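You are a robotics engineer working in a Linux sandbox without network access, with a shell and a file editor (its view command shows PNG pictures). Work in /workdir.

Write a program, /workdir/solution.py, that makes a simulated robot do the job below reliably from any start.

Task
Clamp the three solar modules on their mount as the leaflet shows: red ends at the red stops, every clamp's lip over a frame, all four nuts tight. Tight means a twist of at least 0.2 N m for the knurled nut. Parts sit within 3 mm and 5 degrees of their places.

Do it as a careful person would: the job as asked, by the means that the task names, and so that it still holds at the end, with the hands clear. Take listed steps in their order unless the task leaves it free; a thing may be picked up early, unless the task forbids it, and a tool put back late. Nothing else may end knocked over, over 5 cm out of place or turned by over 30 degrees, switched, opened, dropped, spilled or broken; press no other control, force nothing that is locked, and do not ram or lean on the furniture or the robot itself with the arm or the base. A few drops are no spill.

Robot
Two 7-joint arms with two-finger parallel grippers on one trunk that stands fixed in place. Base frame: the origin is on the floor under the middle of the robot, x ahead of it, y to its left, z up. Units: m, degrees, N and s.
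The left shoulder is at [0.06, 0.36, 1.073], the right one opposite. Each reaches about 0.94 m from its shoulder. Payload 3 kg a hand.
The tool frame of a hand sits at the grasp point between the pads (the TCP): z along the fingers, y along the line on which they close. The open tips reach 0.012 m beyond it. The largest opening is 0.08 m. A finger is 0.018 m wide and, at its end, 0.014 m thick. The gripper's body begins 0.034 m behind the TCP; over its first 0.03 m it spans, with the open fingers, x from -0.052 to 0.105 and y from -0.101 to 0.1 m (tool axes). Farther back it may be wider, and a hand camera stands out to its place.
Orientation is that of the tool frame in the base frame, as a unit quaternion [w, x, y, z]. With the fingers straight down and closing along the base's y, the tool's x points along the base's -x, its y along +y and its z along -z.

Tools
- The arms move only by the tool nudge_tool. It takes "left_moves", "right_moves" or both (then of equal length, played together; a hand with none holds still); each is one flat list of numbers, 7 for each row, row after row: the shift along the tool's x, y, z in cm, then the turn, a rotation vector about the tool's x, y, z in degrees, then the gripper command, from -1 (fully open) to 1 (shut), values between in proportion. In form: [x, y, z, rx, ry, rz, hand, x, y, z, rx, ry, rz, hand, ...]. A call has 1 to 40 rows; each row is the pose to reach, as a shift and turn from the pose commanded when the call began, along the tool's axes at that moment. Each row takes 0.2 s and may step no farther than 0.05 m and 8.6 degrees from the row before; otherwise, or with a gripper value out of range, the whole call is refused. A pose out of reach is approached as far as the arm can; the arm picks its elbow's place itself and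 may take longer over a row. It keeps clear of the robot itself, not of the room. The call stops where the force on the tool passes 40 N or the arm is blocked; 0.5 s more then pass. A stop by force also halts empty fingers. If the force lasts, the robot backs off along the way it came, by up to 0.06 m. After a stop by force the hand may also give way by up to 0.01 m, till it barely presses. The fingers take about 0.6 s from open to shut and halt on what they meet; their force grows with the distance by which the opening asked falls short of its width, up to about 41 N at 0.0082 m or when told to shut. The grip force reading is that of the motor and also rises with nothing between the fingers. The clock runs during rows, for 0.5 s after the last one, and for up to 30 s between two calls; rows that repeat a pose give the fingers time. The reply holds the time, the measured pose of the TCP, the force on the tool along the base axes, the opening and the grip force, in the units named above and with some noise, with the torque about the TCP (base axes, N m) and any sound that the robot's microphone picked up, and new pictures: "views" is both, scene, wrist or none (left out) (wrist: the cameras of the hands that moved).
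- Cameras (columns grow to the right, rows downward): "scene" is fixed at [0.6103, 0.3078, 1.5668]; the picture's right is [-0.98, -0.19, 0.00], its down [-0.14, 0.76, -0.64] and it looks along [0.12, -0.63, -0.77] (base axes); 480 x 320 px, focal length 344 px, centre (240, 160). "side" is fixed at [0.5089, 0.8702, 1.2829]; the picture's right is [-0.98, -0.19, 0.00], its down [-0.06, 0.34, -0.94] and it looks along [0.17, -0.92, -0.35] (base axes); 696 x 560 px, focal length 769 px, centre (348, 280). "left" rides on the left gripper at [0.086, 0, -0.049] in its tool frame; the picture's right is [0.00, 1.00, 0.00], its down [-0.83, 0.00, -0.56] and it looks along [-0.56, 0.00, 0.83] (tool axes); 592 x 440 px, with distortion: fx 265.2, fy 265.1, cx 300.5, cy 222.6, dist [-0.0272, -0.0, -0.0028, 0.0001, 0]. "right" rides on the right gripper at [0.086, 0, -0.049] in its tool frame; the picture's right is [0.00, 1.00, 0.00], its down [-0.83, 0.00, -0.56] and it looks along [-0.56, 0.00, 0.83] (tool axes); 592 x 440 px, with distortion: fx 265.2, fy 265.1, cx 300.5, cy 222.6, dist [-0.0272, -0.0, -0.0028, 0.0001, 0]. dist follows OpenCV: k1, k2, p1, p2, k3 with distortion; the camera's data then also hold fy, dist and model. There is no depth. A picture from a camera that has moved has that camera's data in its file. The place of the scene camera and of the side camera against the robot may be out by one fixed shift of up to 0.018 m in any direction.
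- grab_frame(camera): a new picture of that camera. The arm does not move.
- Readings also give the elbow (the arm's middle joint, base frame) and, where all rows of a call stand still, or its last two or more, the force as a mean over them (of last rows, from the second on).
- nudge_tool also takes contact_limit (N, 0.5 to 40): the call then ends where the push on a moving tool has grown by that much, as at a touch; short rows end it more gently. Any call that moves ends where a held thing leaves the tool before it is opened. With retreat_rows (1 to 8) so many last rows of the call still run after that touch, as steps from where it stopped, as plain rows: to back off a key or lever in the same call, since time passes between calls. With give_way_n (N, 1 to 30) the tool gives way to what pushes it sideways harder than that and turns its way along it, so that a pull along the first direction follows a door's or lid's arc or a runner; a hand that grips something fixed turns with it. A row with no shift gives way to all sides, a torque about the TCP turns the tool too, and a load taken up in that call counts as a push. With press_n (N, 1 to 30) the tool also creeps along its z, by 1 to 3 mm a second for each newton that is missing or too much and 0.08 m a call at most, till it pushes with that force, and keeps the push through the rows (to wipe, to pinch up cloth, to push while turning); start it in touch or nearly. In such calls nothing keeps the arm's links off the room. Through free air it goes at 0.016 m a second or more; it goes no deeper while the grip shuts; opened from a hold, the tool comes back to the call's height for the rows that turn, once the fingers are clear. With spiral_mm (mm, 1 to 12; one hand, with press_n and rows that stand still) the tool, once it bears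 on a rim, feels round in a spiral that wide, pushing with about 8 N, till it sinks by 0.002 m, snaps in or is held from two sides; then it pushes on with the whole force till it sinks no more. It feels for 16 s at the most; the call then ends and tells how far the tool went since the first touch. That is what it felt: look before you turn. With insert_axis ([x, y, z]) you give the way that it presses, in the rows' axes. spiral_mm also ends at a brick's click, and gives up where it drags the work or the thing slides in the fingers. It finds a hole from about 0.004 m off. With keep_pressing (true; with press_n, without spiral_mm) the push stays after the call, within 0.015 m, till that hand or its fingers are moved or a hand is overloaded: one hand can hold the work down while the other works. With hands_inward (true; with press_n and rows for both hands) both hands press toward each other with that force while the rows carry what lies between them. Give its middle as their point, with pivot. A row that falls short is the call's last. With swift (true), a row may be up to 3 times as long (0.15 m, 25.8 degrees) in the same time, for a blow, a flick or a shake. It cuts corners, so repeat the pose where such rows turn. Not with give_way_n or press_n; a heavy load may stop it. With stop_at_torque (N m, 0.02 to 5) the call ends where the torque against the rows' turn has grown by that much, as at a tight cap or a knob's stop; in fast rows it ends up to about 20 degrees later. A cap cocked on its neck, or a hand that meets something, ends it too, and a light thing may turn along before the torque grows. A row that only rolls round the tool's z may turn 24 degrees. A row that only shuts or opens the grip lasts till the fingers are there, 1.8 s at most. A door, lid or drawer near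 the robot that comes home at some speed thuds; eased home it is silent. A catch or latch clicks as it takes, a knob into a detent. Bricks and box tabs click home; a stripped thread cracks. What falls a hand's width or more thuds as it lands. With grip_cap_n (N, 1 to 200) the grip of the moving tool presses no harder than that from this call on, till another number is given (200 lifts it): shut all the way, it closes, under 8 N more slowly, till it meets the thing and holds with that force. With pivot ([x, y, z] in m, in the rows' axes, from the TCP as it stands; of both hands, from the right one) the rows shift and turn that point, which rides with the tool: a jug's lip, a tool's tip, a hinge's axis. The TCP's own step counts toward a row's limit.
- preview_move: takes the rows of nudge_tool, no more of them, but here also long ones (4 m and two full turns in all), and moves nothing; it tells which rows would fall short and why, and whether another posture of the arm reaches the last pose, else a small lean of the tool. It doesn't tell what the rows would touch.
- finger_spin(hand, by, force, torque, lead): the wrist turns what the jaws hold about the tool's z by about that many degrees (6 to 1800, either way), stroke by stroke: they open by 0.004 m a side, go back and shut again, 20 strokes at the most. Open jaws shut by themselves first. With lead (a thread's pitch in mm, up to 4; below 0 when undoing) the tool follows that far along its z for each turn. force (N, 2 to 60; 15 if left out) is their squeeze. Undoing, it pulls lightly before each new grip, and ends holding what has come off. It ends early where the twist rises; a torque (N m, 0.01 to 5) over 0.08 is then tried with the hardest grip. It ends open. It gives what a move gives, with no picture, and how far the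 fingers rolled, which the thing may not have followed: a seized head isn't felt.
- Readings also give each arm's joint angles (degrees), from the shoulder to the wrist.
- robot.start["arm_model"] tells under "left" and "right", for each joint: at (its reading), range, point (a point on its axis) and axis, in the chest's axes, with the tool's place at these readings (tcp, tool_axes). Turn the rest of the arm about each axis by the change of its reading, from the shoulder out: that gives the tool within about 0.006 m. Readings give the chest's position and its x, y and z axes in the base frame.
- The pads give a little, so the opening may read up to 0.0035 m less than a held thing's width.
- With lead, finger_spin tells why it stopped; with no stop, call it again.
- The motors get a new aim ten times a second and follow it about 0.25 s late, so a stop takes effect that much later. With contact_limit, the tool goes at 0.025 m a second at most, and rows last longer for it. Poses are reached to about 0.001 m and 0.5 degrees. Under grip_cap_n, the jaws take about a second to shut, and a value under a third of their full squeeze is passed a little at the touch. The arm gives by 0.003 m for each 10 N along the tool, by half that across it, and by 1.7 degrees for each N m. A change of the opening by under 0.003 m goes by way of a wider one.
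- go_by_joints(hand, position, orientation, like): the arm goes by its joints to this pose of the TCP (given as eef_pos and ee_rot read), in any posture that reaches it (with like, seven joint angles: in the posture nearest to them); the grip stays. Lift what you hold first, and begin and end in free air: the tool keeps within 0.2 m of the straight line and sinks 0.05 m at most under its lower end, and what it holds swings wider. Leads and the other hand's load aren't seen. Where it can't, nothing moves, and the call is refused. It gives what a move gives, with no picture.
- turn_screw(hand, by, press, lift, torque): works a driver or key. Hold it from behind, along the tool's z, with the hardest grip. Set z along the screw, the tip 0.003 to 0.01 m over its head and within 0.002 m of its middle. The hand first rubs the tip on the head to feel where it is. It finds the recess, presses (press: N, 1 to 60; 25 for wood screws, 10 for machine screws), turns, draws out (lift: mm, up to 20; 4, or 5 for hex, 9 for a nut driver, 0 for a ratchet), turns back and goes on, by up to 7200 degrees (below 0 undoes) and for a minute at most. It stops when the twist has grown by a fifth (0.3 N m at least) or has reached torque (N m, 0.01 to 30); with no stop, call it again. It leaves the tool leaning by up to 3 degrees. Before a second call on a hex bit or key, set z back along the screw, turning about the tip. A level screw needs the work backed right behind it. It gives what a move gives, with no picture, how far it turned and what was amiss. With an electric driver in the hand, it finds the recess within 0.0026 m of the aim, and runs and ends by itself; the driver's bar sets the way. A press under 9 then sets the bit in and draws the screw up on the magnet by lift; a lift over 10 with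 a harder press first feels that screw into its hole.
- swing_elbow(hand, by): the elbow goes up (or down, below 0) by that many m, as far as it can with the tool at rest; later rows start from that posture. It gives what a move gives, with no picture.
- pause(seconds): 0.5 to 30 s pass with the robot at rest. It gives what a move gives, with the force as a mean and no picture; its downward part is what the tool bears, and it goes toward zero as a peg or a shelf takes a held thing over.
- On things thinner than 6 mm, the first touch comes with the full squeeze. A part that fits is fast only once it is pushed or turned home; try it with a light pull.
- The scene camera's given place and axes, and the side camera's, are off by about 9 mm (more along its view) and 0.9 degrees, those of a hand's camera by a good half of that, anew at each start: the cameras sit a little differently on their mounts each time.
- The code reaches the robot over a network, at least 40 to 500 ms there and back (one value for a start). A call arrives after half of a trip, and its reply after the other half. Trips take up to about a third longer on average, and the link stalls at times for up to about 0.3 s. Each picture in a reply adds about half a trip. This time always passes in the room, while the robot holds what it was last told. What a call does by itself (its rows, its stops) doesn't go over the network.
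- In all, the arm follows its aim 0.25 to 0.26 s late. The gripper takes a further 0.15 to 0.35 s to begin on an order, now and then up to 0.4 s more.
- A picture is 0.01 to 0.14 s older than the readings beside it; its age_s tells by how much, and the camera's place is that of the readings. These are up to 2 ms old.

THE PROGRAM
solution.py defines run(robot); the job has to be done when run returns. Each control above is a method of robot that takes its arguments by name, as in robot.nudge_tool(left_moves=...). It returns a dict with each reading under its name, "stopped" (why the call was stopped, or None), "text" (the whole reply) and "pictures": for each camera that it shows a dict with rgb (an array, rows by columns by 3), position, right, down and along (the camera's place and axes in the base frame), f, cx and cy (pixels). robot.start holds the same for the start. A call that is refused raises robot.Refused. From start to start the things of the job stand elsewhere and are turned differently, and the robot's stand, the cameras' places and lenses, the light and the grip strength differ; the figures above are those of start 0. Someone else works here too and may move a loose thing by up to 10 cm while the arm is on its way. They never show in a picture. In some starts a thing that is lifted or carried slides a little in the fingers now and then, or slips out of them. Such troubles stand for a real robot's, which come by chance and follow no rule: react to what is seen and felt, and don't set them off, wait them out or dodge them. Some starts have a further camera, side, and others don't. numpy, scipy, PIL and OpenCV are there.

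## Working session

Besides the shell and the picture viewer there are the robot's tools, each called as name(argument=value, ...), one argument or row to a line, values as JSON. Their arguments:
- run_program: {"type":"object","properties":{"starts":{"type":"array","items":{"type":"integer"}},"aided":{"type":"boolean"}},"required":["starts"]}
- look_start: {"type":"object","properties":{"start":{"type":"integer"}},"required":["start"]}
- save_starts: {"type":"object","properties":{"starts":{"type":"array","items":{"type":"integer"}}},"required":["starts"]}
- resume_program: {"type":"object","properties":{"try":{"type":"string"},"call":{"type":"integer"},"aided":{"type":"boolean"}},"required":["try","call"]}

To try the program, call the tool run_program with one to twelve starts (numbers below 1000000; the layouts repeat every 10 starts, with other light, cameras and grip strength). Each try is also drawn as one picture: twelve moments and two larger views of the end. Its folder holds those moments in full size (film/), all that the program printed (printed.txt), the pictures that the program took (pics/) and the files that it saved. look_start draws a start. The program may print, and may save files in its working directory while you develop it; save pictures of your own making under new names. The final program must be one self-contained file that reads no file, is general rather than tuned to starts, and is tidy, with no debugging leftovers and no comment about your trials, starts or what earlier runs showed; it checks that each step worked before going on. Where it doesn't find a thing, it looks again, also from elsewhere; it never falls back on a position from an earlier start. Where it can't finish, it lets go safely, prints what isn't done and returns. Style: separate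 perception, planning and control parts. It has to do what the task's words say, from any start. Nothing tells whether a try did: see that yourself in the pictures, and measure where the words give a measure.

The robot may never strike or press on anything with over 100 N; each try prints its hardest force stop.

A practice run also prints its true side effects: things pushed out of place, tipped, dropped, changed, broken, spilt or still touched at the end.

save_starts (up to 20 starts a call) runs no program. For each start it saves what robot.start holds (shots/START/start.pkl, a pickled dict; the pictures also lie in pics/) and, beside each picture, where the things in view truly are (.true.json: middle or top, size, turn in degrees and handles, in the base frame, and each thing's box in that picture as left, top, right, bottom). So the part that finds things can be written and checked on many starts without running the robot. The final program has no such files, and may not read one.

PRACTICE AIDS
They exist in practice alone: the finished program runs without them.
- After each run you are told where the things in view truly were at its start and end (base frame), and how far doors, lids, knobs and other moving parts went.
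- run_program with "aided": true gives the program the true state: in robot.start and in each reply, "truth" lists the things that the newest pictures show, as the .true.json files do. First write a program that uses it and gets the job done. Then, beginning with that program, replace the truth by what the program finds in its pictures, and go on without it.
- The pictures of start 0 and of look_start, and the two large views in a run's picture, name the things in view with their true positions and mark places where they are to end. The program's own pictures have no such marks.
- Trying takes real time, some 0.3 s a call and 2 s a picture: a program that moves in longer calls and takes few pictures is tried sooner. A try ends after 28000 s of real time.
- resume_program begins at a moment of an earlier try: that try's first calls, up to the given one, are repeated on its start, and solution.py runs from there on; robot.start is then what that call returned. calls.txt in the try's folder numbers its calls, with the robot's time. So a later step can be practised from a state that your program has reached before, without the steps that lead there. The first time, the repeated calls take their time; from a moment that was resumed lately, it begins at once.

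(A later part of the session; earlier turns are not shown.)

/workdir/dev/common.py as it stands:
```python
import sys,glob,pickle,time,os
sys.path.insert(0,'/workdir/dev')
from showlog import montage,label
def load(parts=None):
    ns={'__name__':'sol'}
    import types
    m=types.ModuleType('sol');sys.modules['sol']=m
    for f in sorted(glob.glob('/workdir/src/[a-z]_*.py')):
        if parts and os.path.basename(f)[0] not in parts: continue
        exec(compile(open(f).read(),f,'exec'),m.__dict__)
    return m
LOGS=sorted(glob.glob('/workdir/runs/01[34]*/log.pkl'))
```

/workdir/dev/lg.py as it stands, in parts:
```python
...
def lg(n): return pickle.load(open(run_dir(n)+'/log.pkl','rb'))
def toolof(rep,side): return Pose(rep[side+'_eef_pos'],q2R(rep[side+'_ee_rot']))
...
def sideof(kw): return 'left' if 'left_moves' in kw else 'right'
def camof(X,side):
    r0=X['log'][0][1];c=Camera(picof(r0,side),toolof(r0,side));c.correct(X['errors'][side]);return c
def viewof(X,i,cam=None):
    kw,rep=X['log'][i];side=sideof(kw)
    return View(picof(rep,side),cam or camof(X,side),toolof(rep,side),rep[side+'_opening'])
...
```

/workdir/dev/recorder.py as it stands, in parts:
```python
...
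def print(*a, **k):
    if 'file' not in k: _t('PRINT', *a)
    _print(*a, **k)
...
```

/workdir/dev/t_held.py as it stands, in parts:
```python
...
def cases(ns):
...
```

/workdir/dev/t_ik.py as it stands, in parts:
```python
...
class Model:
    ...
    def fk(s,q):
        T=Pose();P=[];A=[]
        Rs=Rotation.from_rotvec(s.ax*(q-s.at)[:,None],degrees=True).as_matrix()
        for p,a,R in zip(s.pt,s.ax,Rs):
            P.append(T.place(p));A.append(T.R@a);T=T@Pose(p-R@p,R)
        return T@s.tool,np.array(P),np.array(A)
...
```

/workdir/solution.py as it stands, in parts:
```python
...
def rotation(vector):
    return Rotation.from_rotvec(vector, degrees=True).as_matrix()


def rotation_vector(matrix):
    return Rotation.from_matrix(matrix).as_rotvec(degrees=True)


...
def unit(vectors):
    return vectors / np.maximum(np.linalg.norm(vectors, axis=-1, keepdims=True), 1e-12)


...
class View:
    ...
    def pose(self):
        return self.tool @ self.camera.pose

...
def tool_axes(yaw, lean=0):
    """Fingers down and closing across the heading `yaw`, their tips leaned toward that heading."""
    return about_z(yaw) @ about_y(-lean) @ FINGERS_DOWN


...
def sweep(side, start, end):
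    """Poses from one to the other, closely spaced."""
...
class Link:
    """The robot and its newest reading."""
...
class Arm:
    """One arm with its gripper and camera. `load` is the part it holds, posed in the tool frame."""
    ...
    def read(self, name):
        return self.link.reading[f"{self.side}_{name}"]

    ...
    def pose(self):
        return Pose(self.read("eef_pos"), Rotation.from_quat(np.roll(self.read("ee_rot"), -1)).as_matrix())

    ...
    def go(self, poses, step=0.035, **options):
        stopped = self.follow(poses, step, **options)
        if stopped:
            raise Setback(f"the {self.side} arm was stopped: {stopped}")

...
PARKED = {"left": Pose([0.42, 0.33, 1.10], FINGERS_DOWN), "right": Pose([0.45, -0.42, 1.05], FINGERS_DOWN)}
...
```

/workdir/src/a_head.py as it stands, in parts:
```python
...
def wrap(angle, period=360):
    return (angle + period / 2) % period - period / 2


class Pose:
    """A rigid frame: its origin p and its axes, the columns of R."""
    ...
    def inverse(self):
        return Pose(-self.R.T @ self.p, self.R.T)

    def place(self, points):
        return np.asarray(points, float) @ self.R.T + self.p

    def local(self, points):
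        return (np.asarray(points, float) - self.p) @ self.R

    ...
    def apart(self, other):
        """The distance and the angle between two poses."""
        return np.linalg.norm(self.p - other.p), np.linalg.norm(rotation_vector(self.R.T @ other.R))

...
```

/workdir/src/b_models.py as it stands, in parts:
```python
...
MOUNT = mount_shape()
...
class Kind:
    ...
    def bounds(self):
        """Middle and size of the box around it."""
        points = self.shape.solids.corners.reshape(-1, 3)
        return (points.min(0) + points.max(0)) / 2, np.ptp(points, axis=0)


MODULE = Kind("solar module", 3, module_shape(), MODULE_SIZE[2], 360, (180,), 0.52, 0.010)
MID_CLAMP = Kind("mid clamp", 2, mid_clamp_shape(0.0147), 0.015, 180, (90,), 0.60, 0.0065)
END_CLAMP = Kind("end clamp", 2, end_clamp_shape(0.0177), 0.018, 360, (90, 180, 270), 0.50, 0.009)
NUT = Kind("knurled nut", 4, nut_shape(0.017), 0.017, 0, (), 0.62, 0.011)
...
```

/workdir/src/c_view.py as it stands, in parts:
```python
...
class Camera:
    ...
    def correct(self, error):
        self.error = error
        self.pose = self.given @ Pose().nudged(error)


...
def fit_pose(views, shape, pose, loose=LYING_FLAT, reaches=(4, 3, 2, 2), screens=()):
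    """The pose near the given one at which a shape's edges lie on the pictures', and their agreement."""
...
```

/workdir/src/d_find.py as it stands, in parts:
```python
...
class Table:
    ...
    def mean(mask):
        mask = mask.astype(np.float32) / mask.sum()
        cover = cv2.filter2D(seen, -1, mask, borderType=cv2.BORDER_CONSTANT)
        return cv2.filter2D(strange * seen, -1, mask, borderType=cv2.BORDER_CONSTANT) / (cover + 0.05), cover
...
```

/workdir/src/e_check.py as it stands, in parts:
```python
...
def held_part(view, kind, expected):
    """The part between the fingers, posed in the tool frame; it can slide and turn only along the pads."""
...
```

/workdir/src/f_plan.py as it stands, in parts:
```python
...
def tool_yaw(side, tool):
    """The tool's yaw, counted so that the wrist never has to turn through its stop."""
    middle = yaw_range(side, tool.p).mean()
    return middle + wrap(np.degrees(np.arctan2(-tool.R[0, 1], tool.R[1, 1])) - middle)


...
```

View /workdir/start0/pics/000_scene.png

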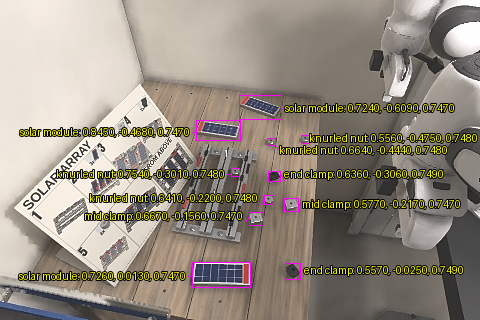

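View /workdir/start0/pics/000_side.png

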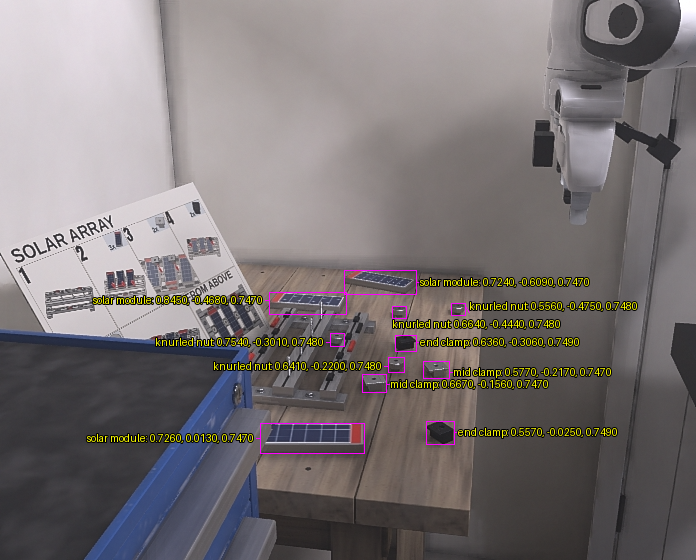

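```bash
cd /workdir; cp -r src src_v1; cat > dev/t_elb.py <<'E'
from t_ik import *
rows=[]
for d in sorted(glob.glob('../runs/015_start*')):
    X=lg(d);L=X['log'];w=X['world'];M=Model(L[0][1]['arm_model']['right'],np.array([0,0,1.073]))
    T=Pose(w[0],w[1]);near,right=w[2],w[3]
    corner=T.place([near-0.255,right+0.11,0])[:2]
    ds=[]
    for i,(kw,rep) in enumerate(L):
        q=np.array(rep['right_joint angles']);e=np.array(rep['right_elbow']);P=M.fk(q)[1]
        dist=np.linalg.norm(np.maximum(e[:2]-corner,0))
        ds.append((dist,i,e.round(3),(P[3]-e).round(3),toolof(rep,'right').p.round(2),round(tool_yaw('right',toolof(rep,'right'))),q.round(),bool(rep.get('stopped') and 'block' in rep['stopped'])))
    ds.sort(key=lambda x:x[0])
    np.set_printoptions(precision=3)
    print(d[-3:],T.p.round(3),'%.1f'%T.yaw,'%.3f %.3f'%(near,right),corner.round(3));
    for x in ds[:2]: print('    %.3f'%x[0],*x[1:])
print(L[0][1]['arm_model']['right'], L[0][1]['chest position'], L[0][1]['chest axes'])
E
cd dev; python t_elb.py
```

```text
100 [ 0.79 -0.23  0.77] 0.0 -0.280 -0.464 [ 0.255 -0.584]
    0.146 91 [ 0.293 -0.443  1.289] [-0.001  0.005  0.   ] [ 0.68 -0.6   0.84] -17 [-18.  34.  -2. 114.   8.  14. -10.] False
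    0.147 88 [ 0.325 -0.455  1.242] [-0.001  0.002 -0.001] [ 0.68 -0.6   0.76] -17 [-19.  44.  -1. 111.   9.   7. -11.] False
101 [ 0.79 -0.23  0.77] -0.0 -0.280 -0.464 [ 0.255 -0.584]
    0.129 121 [ 0.331 -0.479  1.208] [0.002 0.002 0.   ] [ 0.77 -0.56  0.84] 62 [-28.  51.  16.  77. -16.  53. -70.] False
    0.133 132 [ 0.334 -0.477  1.205] [ 0.    -0.002 -0.   ] [ 0.77 -0.56  0.84] 62 [-28.  52.  18.  76. -17.  55. -69.] False
102 [ 0.79 -0.23  0.77] -0.0 -0.280 -0.464 [ 0.255 -0.584]
    0.138 211 [ 0.282 -0.448  1.294] [0.001 0.001 0.001] [ 0.67 -0.46  0.84] 93 [-28.  33.  18. 111. -16.  38. -93.] False
    0.139 41 [ 0.33  -0.466  1.224] [0.    0.001 0.001] [ 0.76 -0.56  0.84] 72 [-24.  48.  11.  82. -11.  50. -82.] False
103 [ 0.79 -0.18  0.77] 0.0 -0.280 -0.464 [ 0.255 -0.534]
    0.103 78 [ 0.312 -0.448  1.263] [ 0.001  0.001 -0.003] [ 0.72 -0.54  0.84] 2 [-21.  41.   7.  96.  -6.  44. -14.] False
    0.104 40 [ 0.288 -0.435  1.295] [-0.     0.001 -0.   ] [ 0.65 -0.26  0.84] 174 [ -31.   35.   39.  119.  -43.   34. -136.] False
104 [ 0.79 -0.23  0.77] 0.0 -0.280 -0.464 [ 0.255 -0.584]
    0.160 47 [ 0.36  -0.463  1.149] [0.001 0.002 0.001] [ 0.81 -0.58  0.84] 26 [-20.  62.   7.  56.  -6.  62. -40.] False
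    0.163 52 [ 0.363 -0.462  1.152] [-0.003  0.    -0.   ] [ 0.81 -0.58  0.84] 26 [-20.  62.   6.  57.  -6.  62. -40.] False
105 [ 0.79 -0.23  0.77] 0.0 -0.280 -0.464 [ 0.255 -0.584]
    0.108 55 [ 0.319 -0.496  1.222] [ 0.     0.003 -0.001] [ 0.75 -0.55  0.84] 68 [-34.  50.  24.  84. -24.  52. -71.] False
    0.111 53 [ 0.319 -0.493  1.227] [-0.001  0.    -0.004] [ 0.75 -0.54  0.83] 68 [-34.  49.  24.  85. -24.  51. -70.] False
106 [ 0.79 -0.23  0.77] -0.0 -0.280 -0.464 [ 0.255 -0.584]
    0.139 58 [ 0.308 -0.455  1.259] [ 0.002 -0.001  0.001] [ 0.71 -0.56  0.84] 21 [-23.  40.   6.  95.  -6.  45. -35.] False
    0.139 59 [ 0.308 -0.455  1.259] [ 0.002 -0.001  0.001] [ 0.71 -0.56  0.84] 21 [-23.  40.   6.  95.  -6.  45. -35.] False
107 [ 0.79 -0.23  0.77] 0.0 -0.280 -0.464 [ 0.255 -0.584]
    0.104 61 [ 0.305 -0.493  1.246] [-0.001  0.    -0.001] [ 0.73 -0.47  0.84] 150 [ -38.   46.   34.   96.  -31.   48. -140.] True
    0.104 62 [ 0.305 -0.493  1.246] [-0.001 -0.    -0.001] [ 0.73 -0.47  0.84] 149 [ -38.   46.   34.   96.  -31.   48. -140.] False
108 [ 0.79 -0.18  0.77] 0.0 -0.280 -0.464 [ 0.255 -0.534]
    0.105 32 [ 0.298 -0.438  1.279] [ 0.    -0.     0.003] [ 0.68 -0.28  0.83] 177 [ -30.   38.   37.  114.  -40.   35. -144.] True
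    0.108 33 [ 0.292 -0.433  1.293] [-0.002  0.003  0.   ] [ 0.67 -0.29  0.84] 178 [ -28.   35.   34.  116.  -36.   32. -147.] True
109 [ 0.79 -0.23  0.77] 0.0 -0.280 -0.464 [ 0.255 -0.584]
    0.122 98 [ 0.285 -0.466  1.286] [-0.001  0.003  0.001] [ 0.67 -0.57  0.84] 68 [-28.  35.   9. 106.  -8.  40. -82.] True
    0.122 99 [ 0.285 -0.466  1.286] [-0.001  0.003  0.001] [ 0.67 -0.57  0.84] 68 [-28.  35.   9. 106.  -8.  40. -82.] False
110 [ 0.79  -0.23   0.769] 0.1 -0.280 -0.464 [ 0.255 -0.584]
    0.144 87 [ 0.308 -0.451  1.262] [0.    0.001 0.002] [ 0.68 -0.6   0.79] -17 [-20.  40.  -1. 113.   7.   9.  -9.] False
    0.144 89 [ 0.311 -0.451  1.264] [-0.001  0.002 -0.   ] [ 0.68 -0.6   0.79] -17 [-20.  40.  -1. 112.   7.  10.  -9.] False
111 [ 0.79 -0.23  0.77] -0.0 -0.280 -0.464 [ 0.255 -0.584]
    0.144 83 [ 0.334 -0.464  1.218] [-0.001 -0.001  0.   ] [ 0.76 -0.56  0.84] 61 [-24.  49.  10.  80. -10.  52. -72.] False
    0.144 77 [ 0.342 -0.47   1.194] [0.001 0.001 0.   ] [ 0.76 -0.56  0.79] 61 [-24.  54.  10.  79. -10.  47. -72.] False
{'at': [-19.08, -25.38, -0.04, 140.57, -0.02, 64.82, -19.1], 'range': [[-164.0, 164.0], [-99.0, 99.0], [-164.0, 164.0], [6.0, 174.0], [-164.0, 164.0], [-33.0, 179.0], [-209.0, 119.0]], 'point': [[0.06, -0.36, 0.0], [0.06, -0.36, 0.0], [-0.068, -0.3157, 0.2855], [0.0024, -0.3401, 0.3209], [0.3639, -0.4654, 0.2321], [0.3639, -0.4654, 0.2321], [0.4471, -0.4942, 0.1251]], 'axis': [[0.0, 0.0, 1.0], [0.3269, 0.9451, 0.0], [-0.4051, 0.1401, 0.9035], [0.3274, 0.9449, 0.0003], [0.8551, -0.2962, -0.4255], [0.3272, 0.9449, -0.0001], [-0.0001, -0.0001, -1.0]], 'slides': [False, False, False, False, False, False, False], 'tcp': [0.4471, -0.4942, 0.0251], 'tool_axes': [[-1.0, 0.0, 0.0001], [0.0, 1.0, -0.0001], [-0.0001, -0.0001, -1.0]]} [-0.0001, -0.0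, 1.0733] [[1.0, 0.0, 0.0], [0.0, 1.0, 0.0], [0.0, 0.0, 1.0]]
```

```bash
cd /workdir; cat > dev/x_joint.py <<'E'

class ArmModel:
    def __init__(self, joints, chest):
        self.at, self.limits = np.array(joints["at"]), np.array(joints["range"])
        self.points, self.axes = chest.place(joints["point"]), unit(np.array(joints["axis"]) @ chest.R.T)
        self.tool = chest @ Pose(joints["tcp"], Rotation.from_matrix(np.transpose(joints["tool_axes"])).as_matrix())

    def posed(self, angles):
        frame, points, axes = Pose(), [], []
        for point, axis, turn in zip(self.points, self.axes, rotation(self.axes * (angles - self.at)[:, None])):
            points.append(frame.place(point))
            axes.append(frame.R @ axis)
            frame = frame @ Pose(point - turn @ point, turn)
        tool = frame @ self.tool
        return tool, np.array(points), np.vstack([np.cross(axes, tool.p - points).T, np.transpose(axes)])

    def reach(self, angles, goal):
        for _ in range(3):
            tool, _, slopes = self.posed(angles)
            miss = np.r_[goal.p - tool.p, np.radians(rotation_vector(goal.R @ tool.R.T))]
            angles = angles + np.degrees(slopes.T @ np.linalg.solve(slopes @ slopes.T + 1e-5 * np.eye(6), miss))
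        return angles

    def swung(self, angles, by):
        goal = self.posed(angles)[0]
        for _ in range(int(abs(by) / 4)):
            idle = np.linalg.svd(self.posed(angles)[2])[2][-1]
            angles = self.reach(angles + 4 * np.sign(by * idle[2]) * idle, goal)
        return angles

def run(robot):
    np.set_printoptions(precision=3, suppress=True, linewidth=200)
    link = Link(robot); arm = Arm(link, 'right'); left = Arm(link, 'left')
    left.go(sweep("left", left.pose, PARKED["left"]))
    M = ArmModel(robot.start['arm_model']['right'], Pose(robot.start['chest position']))
    q = lambda: np.array(arm.read('joint angles'))
    def say(t): print(t, link.reading['clock'], arm.pose.p, 'yaw %.1f' % arm.yaw, q().round(), arm.read('elbow'), link.reading['stopped'])
    def post(by):
        like = M.swung(q(), by); print('like', like.round())
        try:
            link.reading = robot.go_by_joints(hand='right', position=list(arm.read('eef_pos')), orientation=list(arm.read('ee_rot')), like=[float(v) for v in like])
            print([l[:200] for l in link.reading['text'].split('\n') if not l.startswith(('left', 'right_', 'chest', 'truth', 'clock'))])
        except robot.Refused as e: print('refused', e)
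        say('post')
    def move(goal):
        path = sweep('right', arm.pose, goal); p = q()
        for g in path: p = M.reach(p, g)
        arm.go(path); say('move'); print('    pred', p.round())
    say('start'); move(Pose([0.62, -0.25, 0.92], tool_axes(0)))
    post(-24); post(-24)
    move(Pose([0.72, -0.55, 0.88], tool_axes(0)))
    move(Pose([0.72, -0.50, 0.88], tool_axes(140)))
    move(Pose([0.78, -0.2, 0.88], tool_axes(-100)))
    move(Pose([0.6, 0.0, 0.88], tool_axes(20)))
    move(Pose([0.55, -0.4, 0.88], tool_axes(-20, 20)))
    post(-40)
    move(Pose([0.45, -0.42, 1.05], tool_axes(0)))
    post(40)
E
cat src/[a-z]_*.py dev/x_joint.py > solution.py
```

```text
(no output)
```

run_program(
  starts=[103],
  aided=true,
)

```text
start 103: the program crashed; ended at 13 s after 5 calls; force stops 1, the hardest at 40 N; side effects: none; picture: runs/020_start103/film.png
truly, at the start (base frame, m): solar module middle [0.804, 0.063, 0.747], turned 128.0 degrees; solar module middle [0.828, -0.416, 0.747], turned -65.0 degrees; solar module middle [0.742, -0.538, 0.747], turned -88.0 degrees; end clamp middle [0.623, -0.009, 0.749], turned -154.0 degrees; mid clamp middle [0.599, -0.098, 0.747], turned 115.0 degrees; mid clamp middle [0.685, -0.082, 0.747], turned -73.0 degrees; end clamp middle [0.625, -0.195, 0.749], turned 71.0 degrees; knurled nut middle [0.758, -0.214, 0.748], turned 103.0 degrees; knurled nut middle [0.613, -0.317, 0.748], turned -120.0 degrees; knurled nut middle [0.643, -0.373, 0.748], turned 123.0 degrees; knurled nut middle [0.584, -0.369, 0.748], turned -171.0 degrees
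truly, at the end (base frame, m): solar module middle [0.804, 0.063, 0.747], turned 128.0 degrees; solar module middle [0.828, -0.416, 0.747], turned -65.0 degrees; solar module middle [0.742, -0.538, 0.747], turned -88.0 degrees; end clamp middle [0.623, -0.009, 0.749], turned -154.0 degrees; mid clamp middle [0.599, -0.098, 0.747], turned 115.0 degrees; mid clamp middle [0.685, -0.082, 0.747], turned -73.0 degrees; end clamp middle [0.625, -0.195, 0.749], turned 71.0 degrees; knurled nut middle [0.758, -0.214, 0.748], turned 103.0 degrees; knurled nut middle [0.613, -0.317, 0.748], turned -120.0 degrees; knurled nut middle [0.643, -0.373, 0.748], turned 123.0 degrees; knurled nut middle [0.584, -0.369, 0.748], turned -171.0 degrees
start 3.7 [ 0.405 -0.356  1.077] yaw -0.0 [  0. -37.   0. 153.   0.  65.   1.] [-0.0648, -0.3619, 1.3736] None
move 6.9 [ 0.619 -0.248  0.919] yaw 0.0 [  5.  16.   6. 122.  -2.  42.  13.] [0.2208, -0.3365, 1.3575] None
    pred [  5.  16.   6. 122.  -3.  42.  13.]
like [ 21.  16. -10. 122.   4.  42.   9.]
[]
post 8.3 [ 0.619 -0.249  0.919] yaw 0.0 [ 21.  16. -10. 122.   4.  42.   8.] [0.2197, -0.3168, 1.357] None
like [ 36.  17. -26. 122.  11.  43.   4.]
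[]
post 9.7 [ 0.619 -0.25   0.919] yaw 0.0 [ 35.  17. -24. 122.  10.  43.   4.] [0.2139, -0.2953, 1.355] None
Traceback (most recent call last):
  File "solution.py", line 1815, in run
    move(Pose([0.72, -0.55, 0.88], tool_axes(0)))
    ~~~~^^^^^^^^^^^^^^^^^^^^^^^^^^^^^^^^^^^^^^^^^
  File "solution.py", line 1812, in move
    arm.go(path); say('move'); print('    pred', p.round())
    ~~~~~~^^^^^^
  File "solution.py", line 1409, in go
    raise Setback(f"the {self.side} arm was stopped: {stopped}")
<run_path>.Setback: the right arm was stopped: stopped in row 13 (right hand): the force on the tool passed its limit at 40 N (the readings are from after the stop); the commanded pose is now the measured one
```

```bash
cd /workdir; sed -i 's/0.72, -0.55, 0.88/0.74, -0.50, 0.88/; s/0.72, -0.50, 0.88\], tool_axes(140)/0.72, -0.45, 0.88], tool_axes(140)/' dev/x_joint.py; cat src/[a-z]_*.py dev/x_joint.py > solution.py
```

```text
(no output)
```

run_program(
  starts=[103],
  aided=true,
)

```text
start 103: the program ran to its end; ended at 43 s after 13 calls; force stops 0; side effects: none; picture: runs/021_start103/film.png
truly, at the start (base frame, m): solar module middle [0.804, 0.063, 0.747], turned 128.0 degrees; solar module middle [0.828, -0.416, 0.747], turned -65.0 degrees; solar module middle [0.742, -0.538, 0.747], turned -88.0 degrees; end clamp middle [0.623, -0.009, 0.749], turned -154.0 degrees; mid clamp middle [0.599, -0.098, 0.747], turned 115.0 degrees; mid clamp middle [0.685, -0.082, 0.747], turned -73.0 degrees; end clamp middle [0.625, -0.195, 0.749], turned 71.0 degrees; knurled nut middle [0.758, -0.214, 0.748], turned 103.0 degrees; knurled nut middle [0.613, -0.317, 0.748], turned -120.0 degrees; knurled nut middle [0.643, -0.373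, 0.748], turned 123.0 degrees; knurled nut middle [0.584, -0.369, 0.748], turned -171.0 degrees
truly, at the end (base frame, m): solar module middle [0.804, 0.063, 0.747], turned 128.0 degrees; solar module middle [0.828, -0.416, 0.747], turned -65.0 degrees; solar module middle [0.742, -0.538, 0.747], turned -88.0 degrees; end clamp middle [0.623, -0.009, 0.749], turned -154.0 degrees; mid clamp middle [0.599, -0.098, 0.747], turned 115.0 degrees; mid clamp middle [0.685, -0.082, 0.747], turned -73.0 degrees; end clamp middle [0.625, -0.195, 0.749], turned 71.0 degrees; knurled nut middle [0.758, -0.214, 0.748], turned 103.0 degrees; knurled nut middle [0.613, -0.317, 0.748], turned -120.0 degrees; knurled nut middle [0.643, -0.373, 0.748], turned 123.0 degrees; knurled nut middle [0.584, -0.369, 0.748], turned -171.0 degrees
start 3.7 [ 0.405 -0.356  1.077] yaw -0.0 [  0. -37.   0. 153.   0.  65.   1.] [-0.0648, -0.3619, 1.3736] None
move 6.9 [ 0.619 -0.249  0.919] yaw -0.0 [  5.  15.   6. 122.  -2.  42.  13.] [0.2208, -0.3375, 1.3575] None
    pred [  5.  16.   6. 122.  -3.  42.  13.]
like [ 21.  16. -10. 122.   4.  42.   8.]
[]
post 8.3 [ 0.619 -0.249  0.919] yaw 0.0 [ 20.  16.  -9. 123.   4.  42.   9.] [0.2177, -0.3168, 1.3562] None
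like [ 36.  17. -25. 122.  11.  43.   4.]
[]
post 9.7 [ 0.619 -0.249  0.919] yaw 0.0 [ 34.  17. -23. 122.  10.  42.   4.] [0.2138, -0.2963, 1.3539] None
move 12.8 [ 0.74  -0.5    0.881] yaw 0.0 [  8.  40. -23.  92.  19.  52. -23.] [0.3231, -0.3567, 1.268] None
    pred [  8.  41. -24.  92.  19.  52. -23.]
move 18.4 [ 0.72  -0.45   0.879] yaw 140.2 [ -10.   34.    3.  100.   -2.   46. -146.] [0.3016, -0.3984, 1.2901] None
    pred [ -10.   33.    2.  100.   -2.   46. -147.]
move 28.2 [ 0.78  -0.201  0.879] yaw -99.9 [ 37.  52. -34.  76.  31.  60.  98.] [0.3209, -0.2235, 1.2144] None
    pred [ 37.  52. -35.  77.  31.  61.  97.]
move 33.2 [0.6   0.001 0.88 ] yaw 19.9 [ 47.  32. -15. 104.  11.  45.   7.] [0.2334, -0.2005, 1.2966] None
    pred [ 46.  32. -14. 104.  10.  45.   7.]
move 37.2 [ 0.55  -0.402  0.881] yaw -19.9 [ 39.  10. -41. 151.   3.   3.  16.] [0.1858, -0.3307, 1.3713] None
    pred [ 39.  11. -40. 151.   4.   2.  16.]
like [ 54.  14. -51. 149.  31.   4.  -5.]
[]
post 38.8 [ 0.55  -0.401  0.882] yaw -19.9 [ 52.  14. -50. 150.  28.   4.  -3.] [0.1898, -0.2998, 1.3689] None
move 41.8 [ 0.45  -0.418  1.051] yaw -0.1 [ 126.   34. -138.  147.   25.   63.  -29.] [0.0301, -0.2243, 1.368] None
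    pred [ 130.   33. -141.  147.   23.   62.  -27.]
like [ 106.   50. -122.  145.   43.   74.  -43.]
[]
post 43.4 [ 0.45  -0.419  1.051] yaw 0.0 [ 105.   51. -122.  145.   43.   74.  -44.] [0.0696, -0.1307, 1.3079] None
```

```bash
cd /workdir; cat > dev/t_placed.py <<'E'
from lg import *
np.set_printoptions(linewidth=220,suppress=True,precision=1)
KN={k.name:k for k in (MODULE,MID_CLAMP,END_CLAMP,NUT)}
LOOSE={MODULE:[0.003,0.003,0.002,3,3,3],MID_CLAMP:[0.0006,0.0006,0.003,1,1,6],END_CLAMP:[0.0006,0.0006,0.003,1,1,6],NUT:[0.0002,0.0002,0.003,0.01,0.01,0.01]}
S={}
for d in sorted(glob.glob('../runs/015_start*')):
    X=lg(d);w=X['world'];mount=Pose(w[0],w[1]);done=[];last=None
    evs=[e for e in X['events'] if e[0]=='placed']
    for ev in evs:
        _,i,name,p,R,err=ev;kw,rep=X['log'][i];s=sideof(kw);cam=camof(X,s);cam.correct(err)
        kind=KN[name];goal=Pose(p,R);final=sum(e[1]==i for e in evs)>1
        views=[viewof(X,i,cam)]
        if final: views=[viewof(X,j,cam) for j in range(i-8,i+1) if X['log'][j][1]['pictures']][-3:]
        else: done.append((kind,goal))
        screens=[(MOUNT.solids,mount)]+[(k.shape.solids,g) for k,g in done if g.apart(goal)[0]>1e-6]
        pose,sc=fit_pose(views,kind.shape,goal,np.array(LOOSE[kind]),(5,3,2,2),screens)
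        e=goal.inverse()@pose;r=rotation_vector(e.R)
        c=[x for x in rep.get('truth',[]) if x['name']==name and np.linalg.norm(x['centre']-goal.p)<0.025]
        ty=wrap(c[0]['yaw']-goal.yaw,90) if c and kind is not NUT else 0
        S.setdefault((name,final),[]).append([*e.p*1000,*r,sc*10,ty,r[2]-ty])
        if sc<0.42 or np.linalg.norm(e.p)>0.0017 or np.linalg.norm(r)>3: print(d[-3:],i,name,final,e.p*1000,r,'%.2f'%sc,c and ((c[0]['centre']-goal.p)*1000,ty,c[0]['tilt']))
for k,a in sorted(S.items()): a=np.array(a);print(k,len(a),'mean',a.mean(0),'sd',a.std(0),'min score',a[:,6].min().round(1))
E
cd dev; time python t_placed.py
```

```text
100 211 end clamp False [ 0.4 -0.6  0.1] [ 0.  -0.1  0.1] 0.42 (array([ 1.1,  3.5, -8.7]), np.float64(-0.03745288692763893), 0)
101 165 mid clamp False [-0.1  0.7  1.6] [-0.  -0.1  0.7] 0.86 (array([-0.1,  0.4, -8. ]), np.float64(0.005958375154136775), 0)
101 253 end clamp False [-0.   1.  -0.7] [ 0.  -0.   0.4] 0.40 (array([-1.1,  2.4, -9.5]), np.float64(0.005958375154136775), 0)
101 691 mid clamp True [ 0.5 -0.3  0.6] [-0.5 -0.6 -4.3] 0.77 (array([ 0.8,  0.4, -8. ]), np.float64(-3.9940416248458632), 0)
102 199 end clamp False [ 0.1 -0.3 -0.3] [ 0.1  0.  -0.3] 0.36 (array([ 0. ,  3.4, -8.8]), np.float64(0.023482986154576224), 0)
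103 280 end clamp False [ 0.1  0.3 -0.7] [ 0.3 -0.   0.4] 0.39 (array([ 0. ,  2.7, -8.9]), np.float64(-0.025646574581145387), 0)
104 718 mid clamp True [-0.9  1.  -0.2] [-0.6  0.5 -3. ] 0.86 (array([-0.9, -0.6, -7.1]), np.float64(-3.0128277402097865), 0)
104 718 mid clamp True [-0.3  0.1 -0.3] [-0.9 -0.2 -2.9] 0.85 (array([ 0.1, -0.6, -7.1]), np.float64(-3.0128277402097723), 0)
105 650 mid clamp True [ 0.3  0.6 -0.3] [-0.6 -0.5 -3.6] 0.84 (array([ 0.1,  0.4, -7.5]), np.float64(-4.019945479463317), 0)
106 232 end clamp False [ 0.   0.4 -0.8] [-0.1 -0.   0.1] 0.37 (array([-0.8,  2.7, -8.7]), np.float64(0.02787435347042333), 0)
106 536 mid clamp True [ 0.1 -0.1  0.1] [-0.9  0.  -3.8] 0.80 (array([ 0.2, -0.3, -7.2]), np.float64(-3.9721256465295767), 0)
109 80 solar module False [ 2.8 -1.4  2.8] [ 0.2 -2.2 -0.3] 0.97 (array([-3.2,  0.8, -4.2]), np.float64(-0.015283692277478167), 2)
110 616 mid clamp True [ 0.  -0.5  0.1] [-1.1 -0.4 -3.6] 0.84 (array([ 0.9,  0.4, -6.8]), np.float64(-4.054336552552456), 0)
111 707 mid clamp True [-0.6 -0.4  0.3] [-1.1 -0.5 -3.5] 0.83 (array([ 0.8, -0.5, -7.5]), np.float64(-3.998958837419579), 0)
('end clamp', False) 18 mean [ 0.   0.1 -0.3 -0.  -0.1 -0.1  5.1 -0.  -0.1] sd [0.3 0.5 0.3 0.2 0.2 0.3 1.2 0.  0.3] min score 3.6
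('end clamp', True) 18 mean [-0.2  0.1 -0.1 -0.  -0.5  0.   6.8 -0.   0.1] sd [0.4 0.5 0.4 0.3 0.3 0.4 0.3 0.  0.4] min score 6.3
('knurled nut', False) 36 mean [ 0.   0.   0.3  0.   0.  -0.   8.1  0.  -0. ] sd [0.1 0.1 0.2 0.  0.  0.  0.3 0.  0. ] min score 7.2
('knurled nut', True) 36 mean [ 0.  -0.   0.3  0.   0.   0.   8.3  0.   0. ] sd [0.1 0.1 0.2 0.  0.  0.  0.4 0.  0. ] min score 7.6
('mid clamp', False) 18 mean [-0.4  0.   0.9  0.  -0.   0.2  8.9 -0.1  0.3] sd [0.3 0.6 0.3 0.2 0.3 0.4 0.2 0.4 0.3] min score 8.5
('mid clamp', True) 18 mean [-0.   0.1 -0.  -0.8  0.  -2.5  8.2 -2.7  0.2] sd [0.5 0.5 0.3 0.3 0.4 1.1 0.3 1.2 0.3] min score 7.7
('solar module', False) 31 mean [ 0.2 -0.   0.2  0.1 -0.1 -0.1  9.1 -0.  -0. ] sd [0.7 0.4 0.5 0.2 0.4 0.3 0.5 0.2 0.3] min score 7.9
('solar module', True) 27 mean [ 0.   0.   0.1  0.  -0.  -0.1  9.1 -0.  -0. ] sd [0.5 0.4 0.2 0.3 0.1 0.2 0.4 0.2 0.2] min score 8.4
real	0m43.427s
user	0m39.805s
sys	0m1.006s
```

```bash
cd /workdir; cat > dev/t_held3.py <<'E'
from t_held import *
S={}
for n,i,v,kind,exp,tr in cases(sorted(glob.glob("../runs/015_start*"))):
    if not tr or v.tool.p[2]<0.82: continue
    facing=unit(exp.local(v.camera.pose.p))[2]
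    f=held_part(v,kind,exp);T=v.tool.local(tr['centre'])
    e0=(exp.place(kind.bounds[0])-T)*1000
    d=(f.pose.p-exp.p)*1000;t=rotation_vector(f.pose.R@exp.R.T)
    slid=abs(e0[2])>1.5 or tr['tilt']>1
    if slid or np.linalg.norm(d)>1.3 or abs(t[1])>2 or facing<0.3: print(n[-3:],i,kind.name[:7],'facing %.2f'%facing,'true',-e0,tr['tilt'],'fit',(f.pose.place(kind.bounds[0])-exp.place(kind.bounds[0]))*1000,t,'sc %.2f'%f.score)
    if not slid and facing>0.3: S.setdefault(kind.name,[]).append([*d,*t,f.score])
np.set_printoptions(precision=2)
for k,a in S.items(): a=np.array(a);print(k,len(a),'mean',a.mean(0),'sd',a.std(0),a[:,6].min())
E
cd dev; time python t_held3.py
```

```text
100 35 knurled facing 0.47 true [0.3 0.3 0.6] 0 fit [-1.2  0.3  0.6] [-0.1  0.3  0. ] sc 0.84
101 62 end cla facing 0.98 true [ 3.1 -0.3  3.3] 1 fit [3.4 0.  1.6] [ 0.  -1.6  0. ] sc 0.90
101 267 knurled facing 0.53 true [0.6 0.1 1.5] 1 fit [-0.3  0.2  1.6] [-0.1  1.5  0. ] sc 0.82
102 213 knurled facing 0.48 true [-0.   0.5 -0.6] 2 fit [-1.4  0.1  0.1] [ 0.4  0.4 -0. ] sc 0.79
102 290 knurled facing 0.49 true [0.4 0.3 3.6] 0 fit [0.1 0.  3.4] [-0.1  0.6 -0. ] sc 0.85
103 233 end cla facing 0.52 true [ 0.2 -0.1  1.4] 0 fit [-0.3  0.   2. ] [ 0.  -0.2 -0.1] sc 0.70
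103 256 end cla facing 0.52 true [-1.6  0.4 -1. ] 1 fit [-2.   0.1 -0.8] [-0.1  0.6  0. ] sc 0.74
104 84 solar m facing 0.22 true [-3.5 -1.1  0.1] 0 fit [-11.5   0.    0.1] [-0.1 10.9  0. ] sc 0.38
105 152 solar m facing 0.08 true [1.  0.1 1.2] 2 fit [15.3 -0.   2.5] [ 0.2  8.6 -0.1] sc 0.70
105 215 mid cla facing 0.51 true [-0.5 -0.3  0. ] 0 fit [-1.3  0.3  0.4] [-0.1  0.2 -0.1] sc 0.75
105 258 end cla facing 0.45 true [0.9 0.1 1.8] 5 fit [0.9 0.  1.7] [-0.   6.5  0.1] sc 0.69
106 115 solar m facing 0.29 true [ 0.5 -0.4  1.3] 2 fit [ 0.7 -0.1  1.2] [-0.1  2.3  0.1] sc 0.73
109 52 mid cla facing 0.91 true [ 2.4 -0.3  1.5] 0 fit [ 2.3 -0.1  1.4] [ 0.4  0.2 -0.4] sc 0.91
110 96 solar m facing 0.18 true [ 0.1  0.8 -1.4] 0 fit [ 0.5  0.1 -0.5] [-0.  -0.1 -0.3] sc 0.63
110 515 knurled facing 0.51 true [ 0.5 -0.6 -1.6] 0 fit [-0.  -0.  -0.4] [-0.1  0.3 -0. ] sc 0.85
111 41 end cla facing 0.97 true [ 3.2 -0.1  2.6] 2 fit [ 3.6 -0.2  1.7] [ 0.5  4.3 -0.4] sc 0.78
knurled nut 40 mean [-0.64  0.06  0.14 -0.03  0.18  0.    0.86] sd [0.3  0.1  0.23 0.1  0.16 0.   0.04] 0.7651186900848493
solar module 31 mean [ 0.12  0.09 -0.16 -0.03  0.    0.11  0.86] sd [0.33 0.17 0.2  0.12 0.1  0.23 0.07] 0.6162017062537728
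mid clamp 20 mean [-0.53  0.17  0.04 -0.06  0.05 -0.07  0.81] sd [0.42 0.09 0.28 0.11 0.42 0.11 0.04] 0.7495893716939248
end clamp 24 mean [-0.43  0.12 -0.02  0.01  0.49 -0.02  0.64] sd [0.49 0.11 0.49 0.1  0.38 0.09 0.07] 0.48738434276031906
real	1m5.476s
user	1m28.017s
sys	0m0.725s
```

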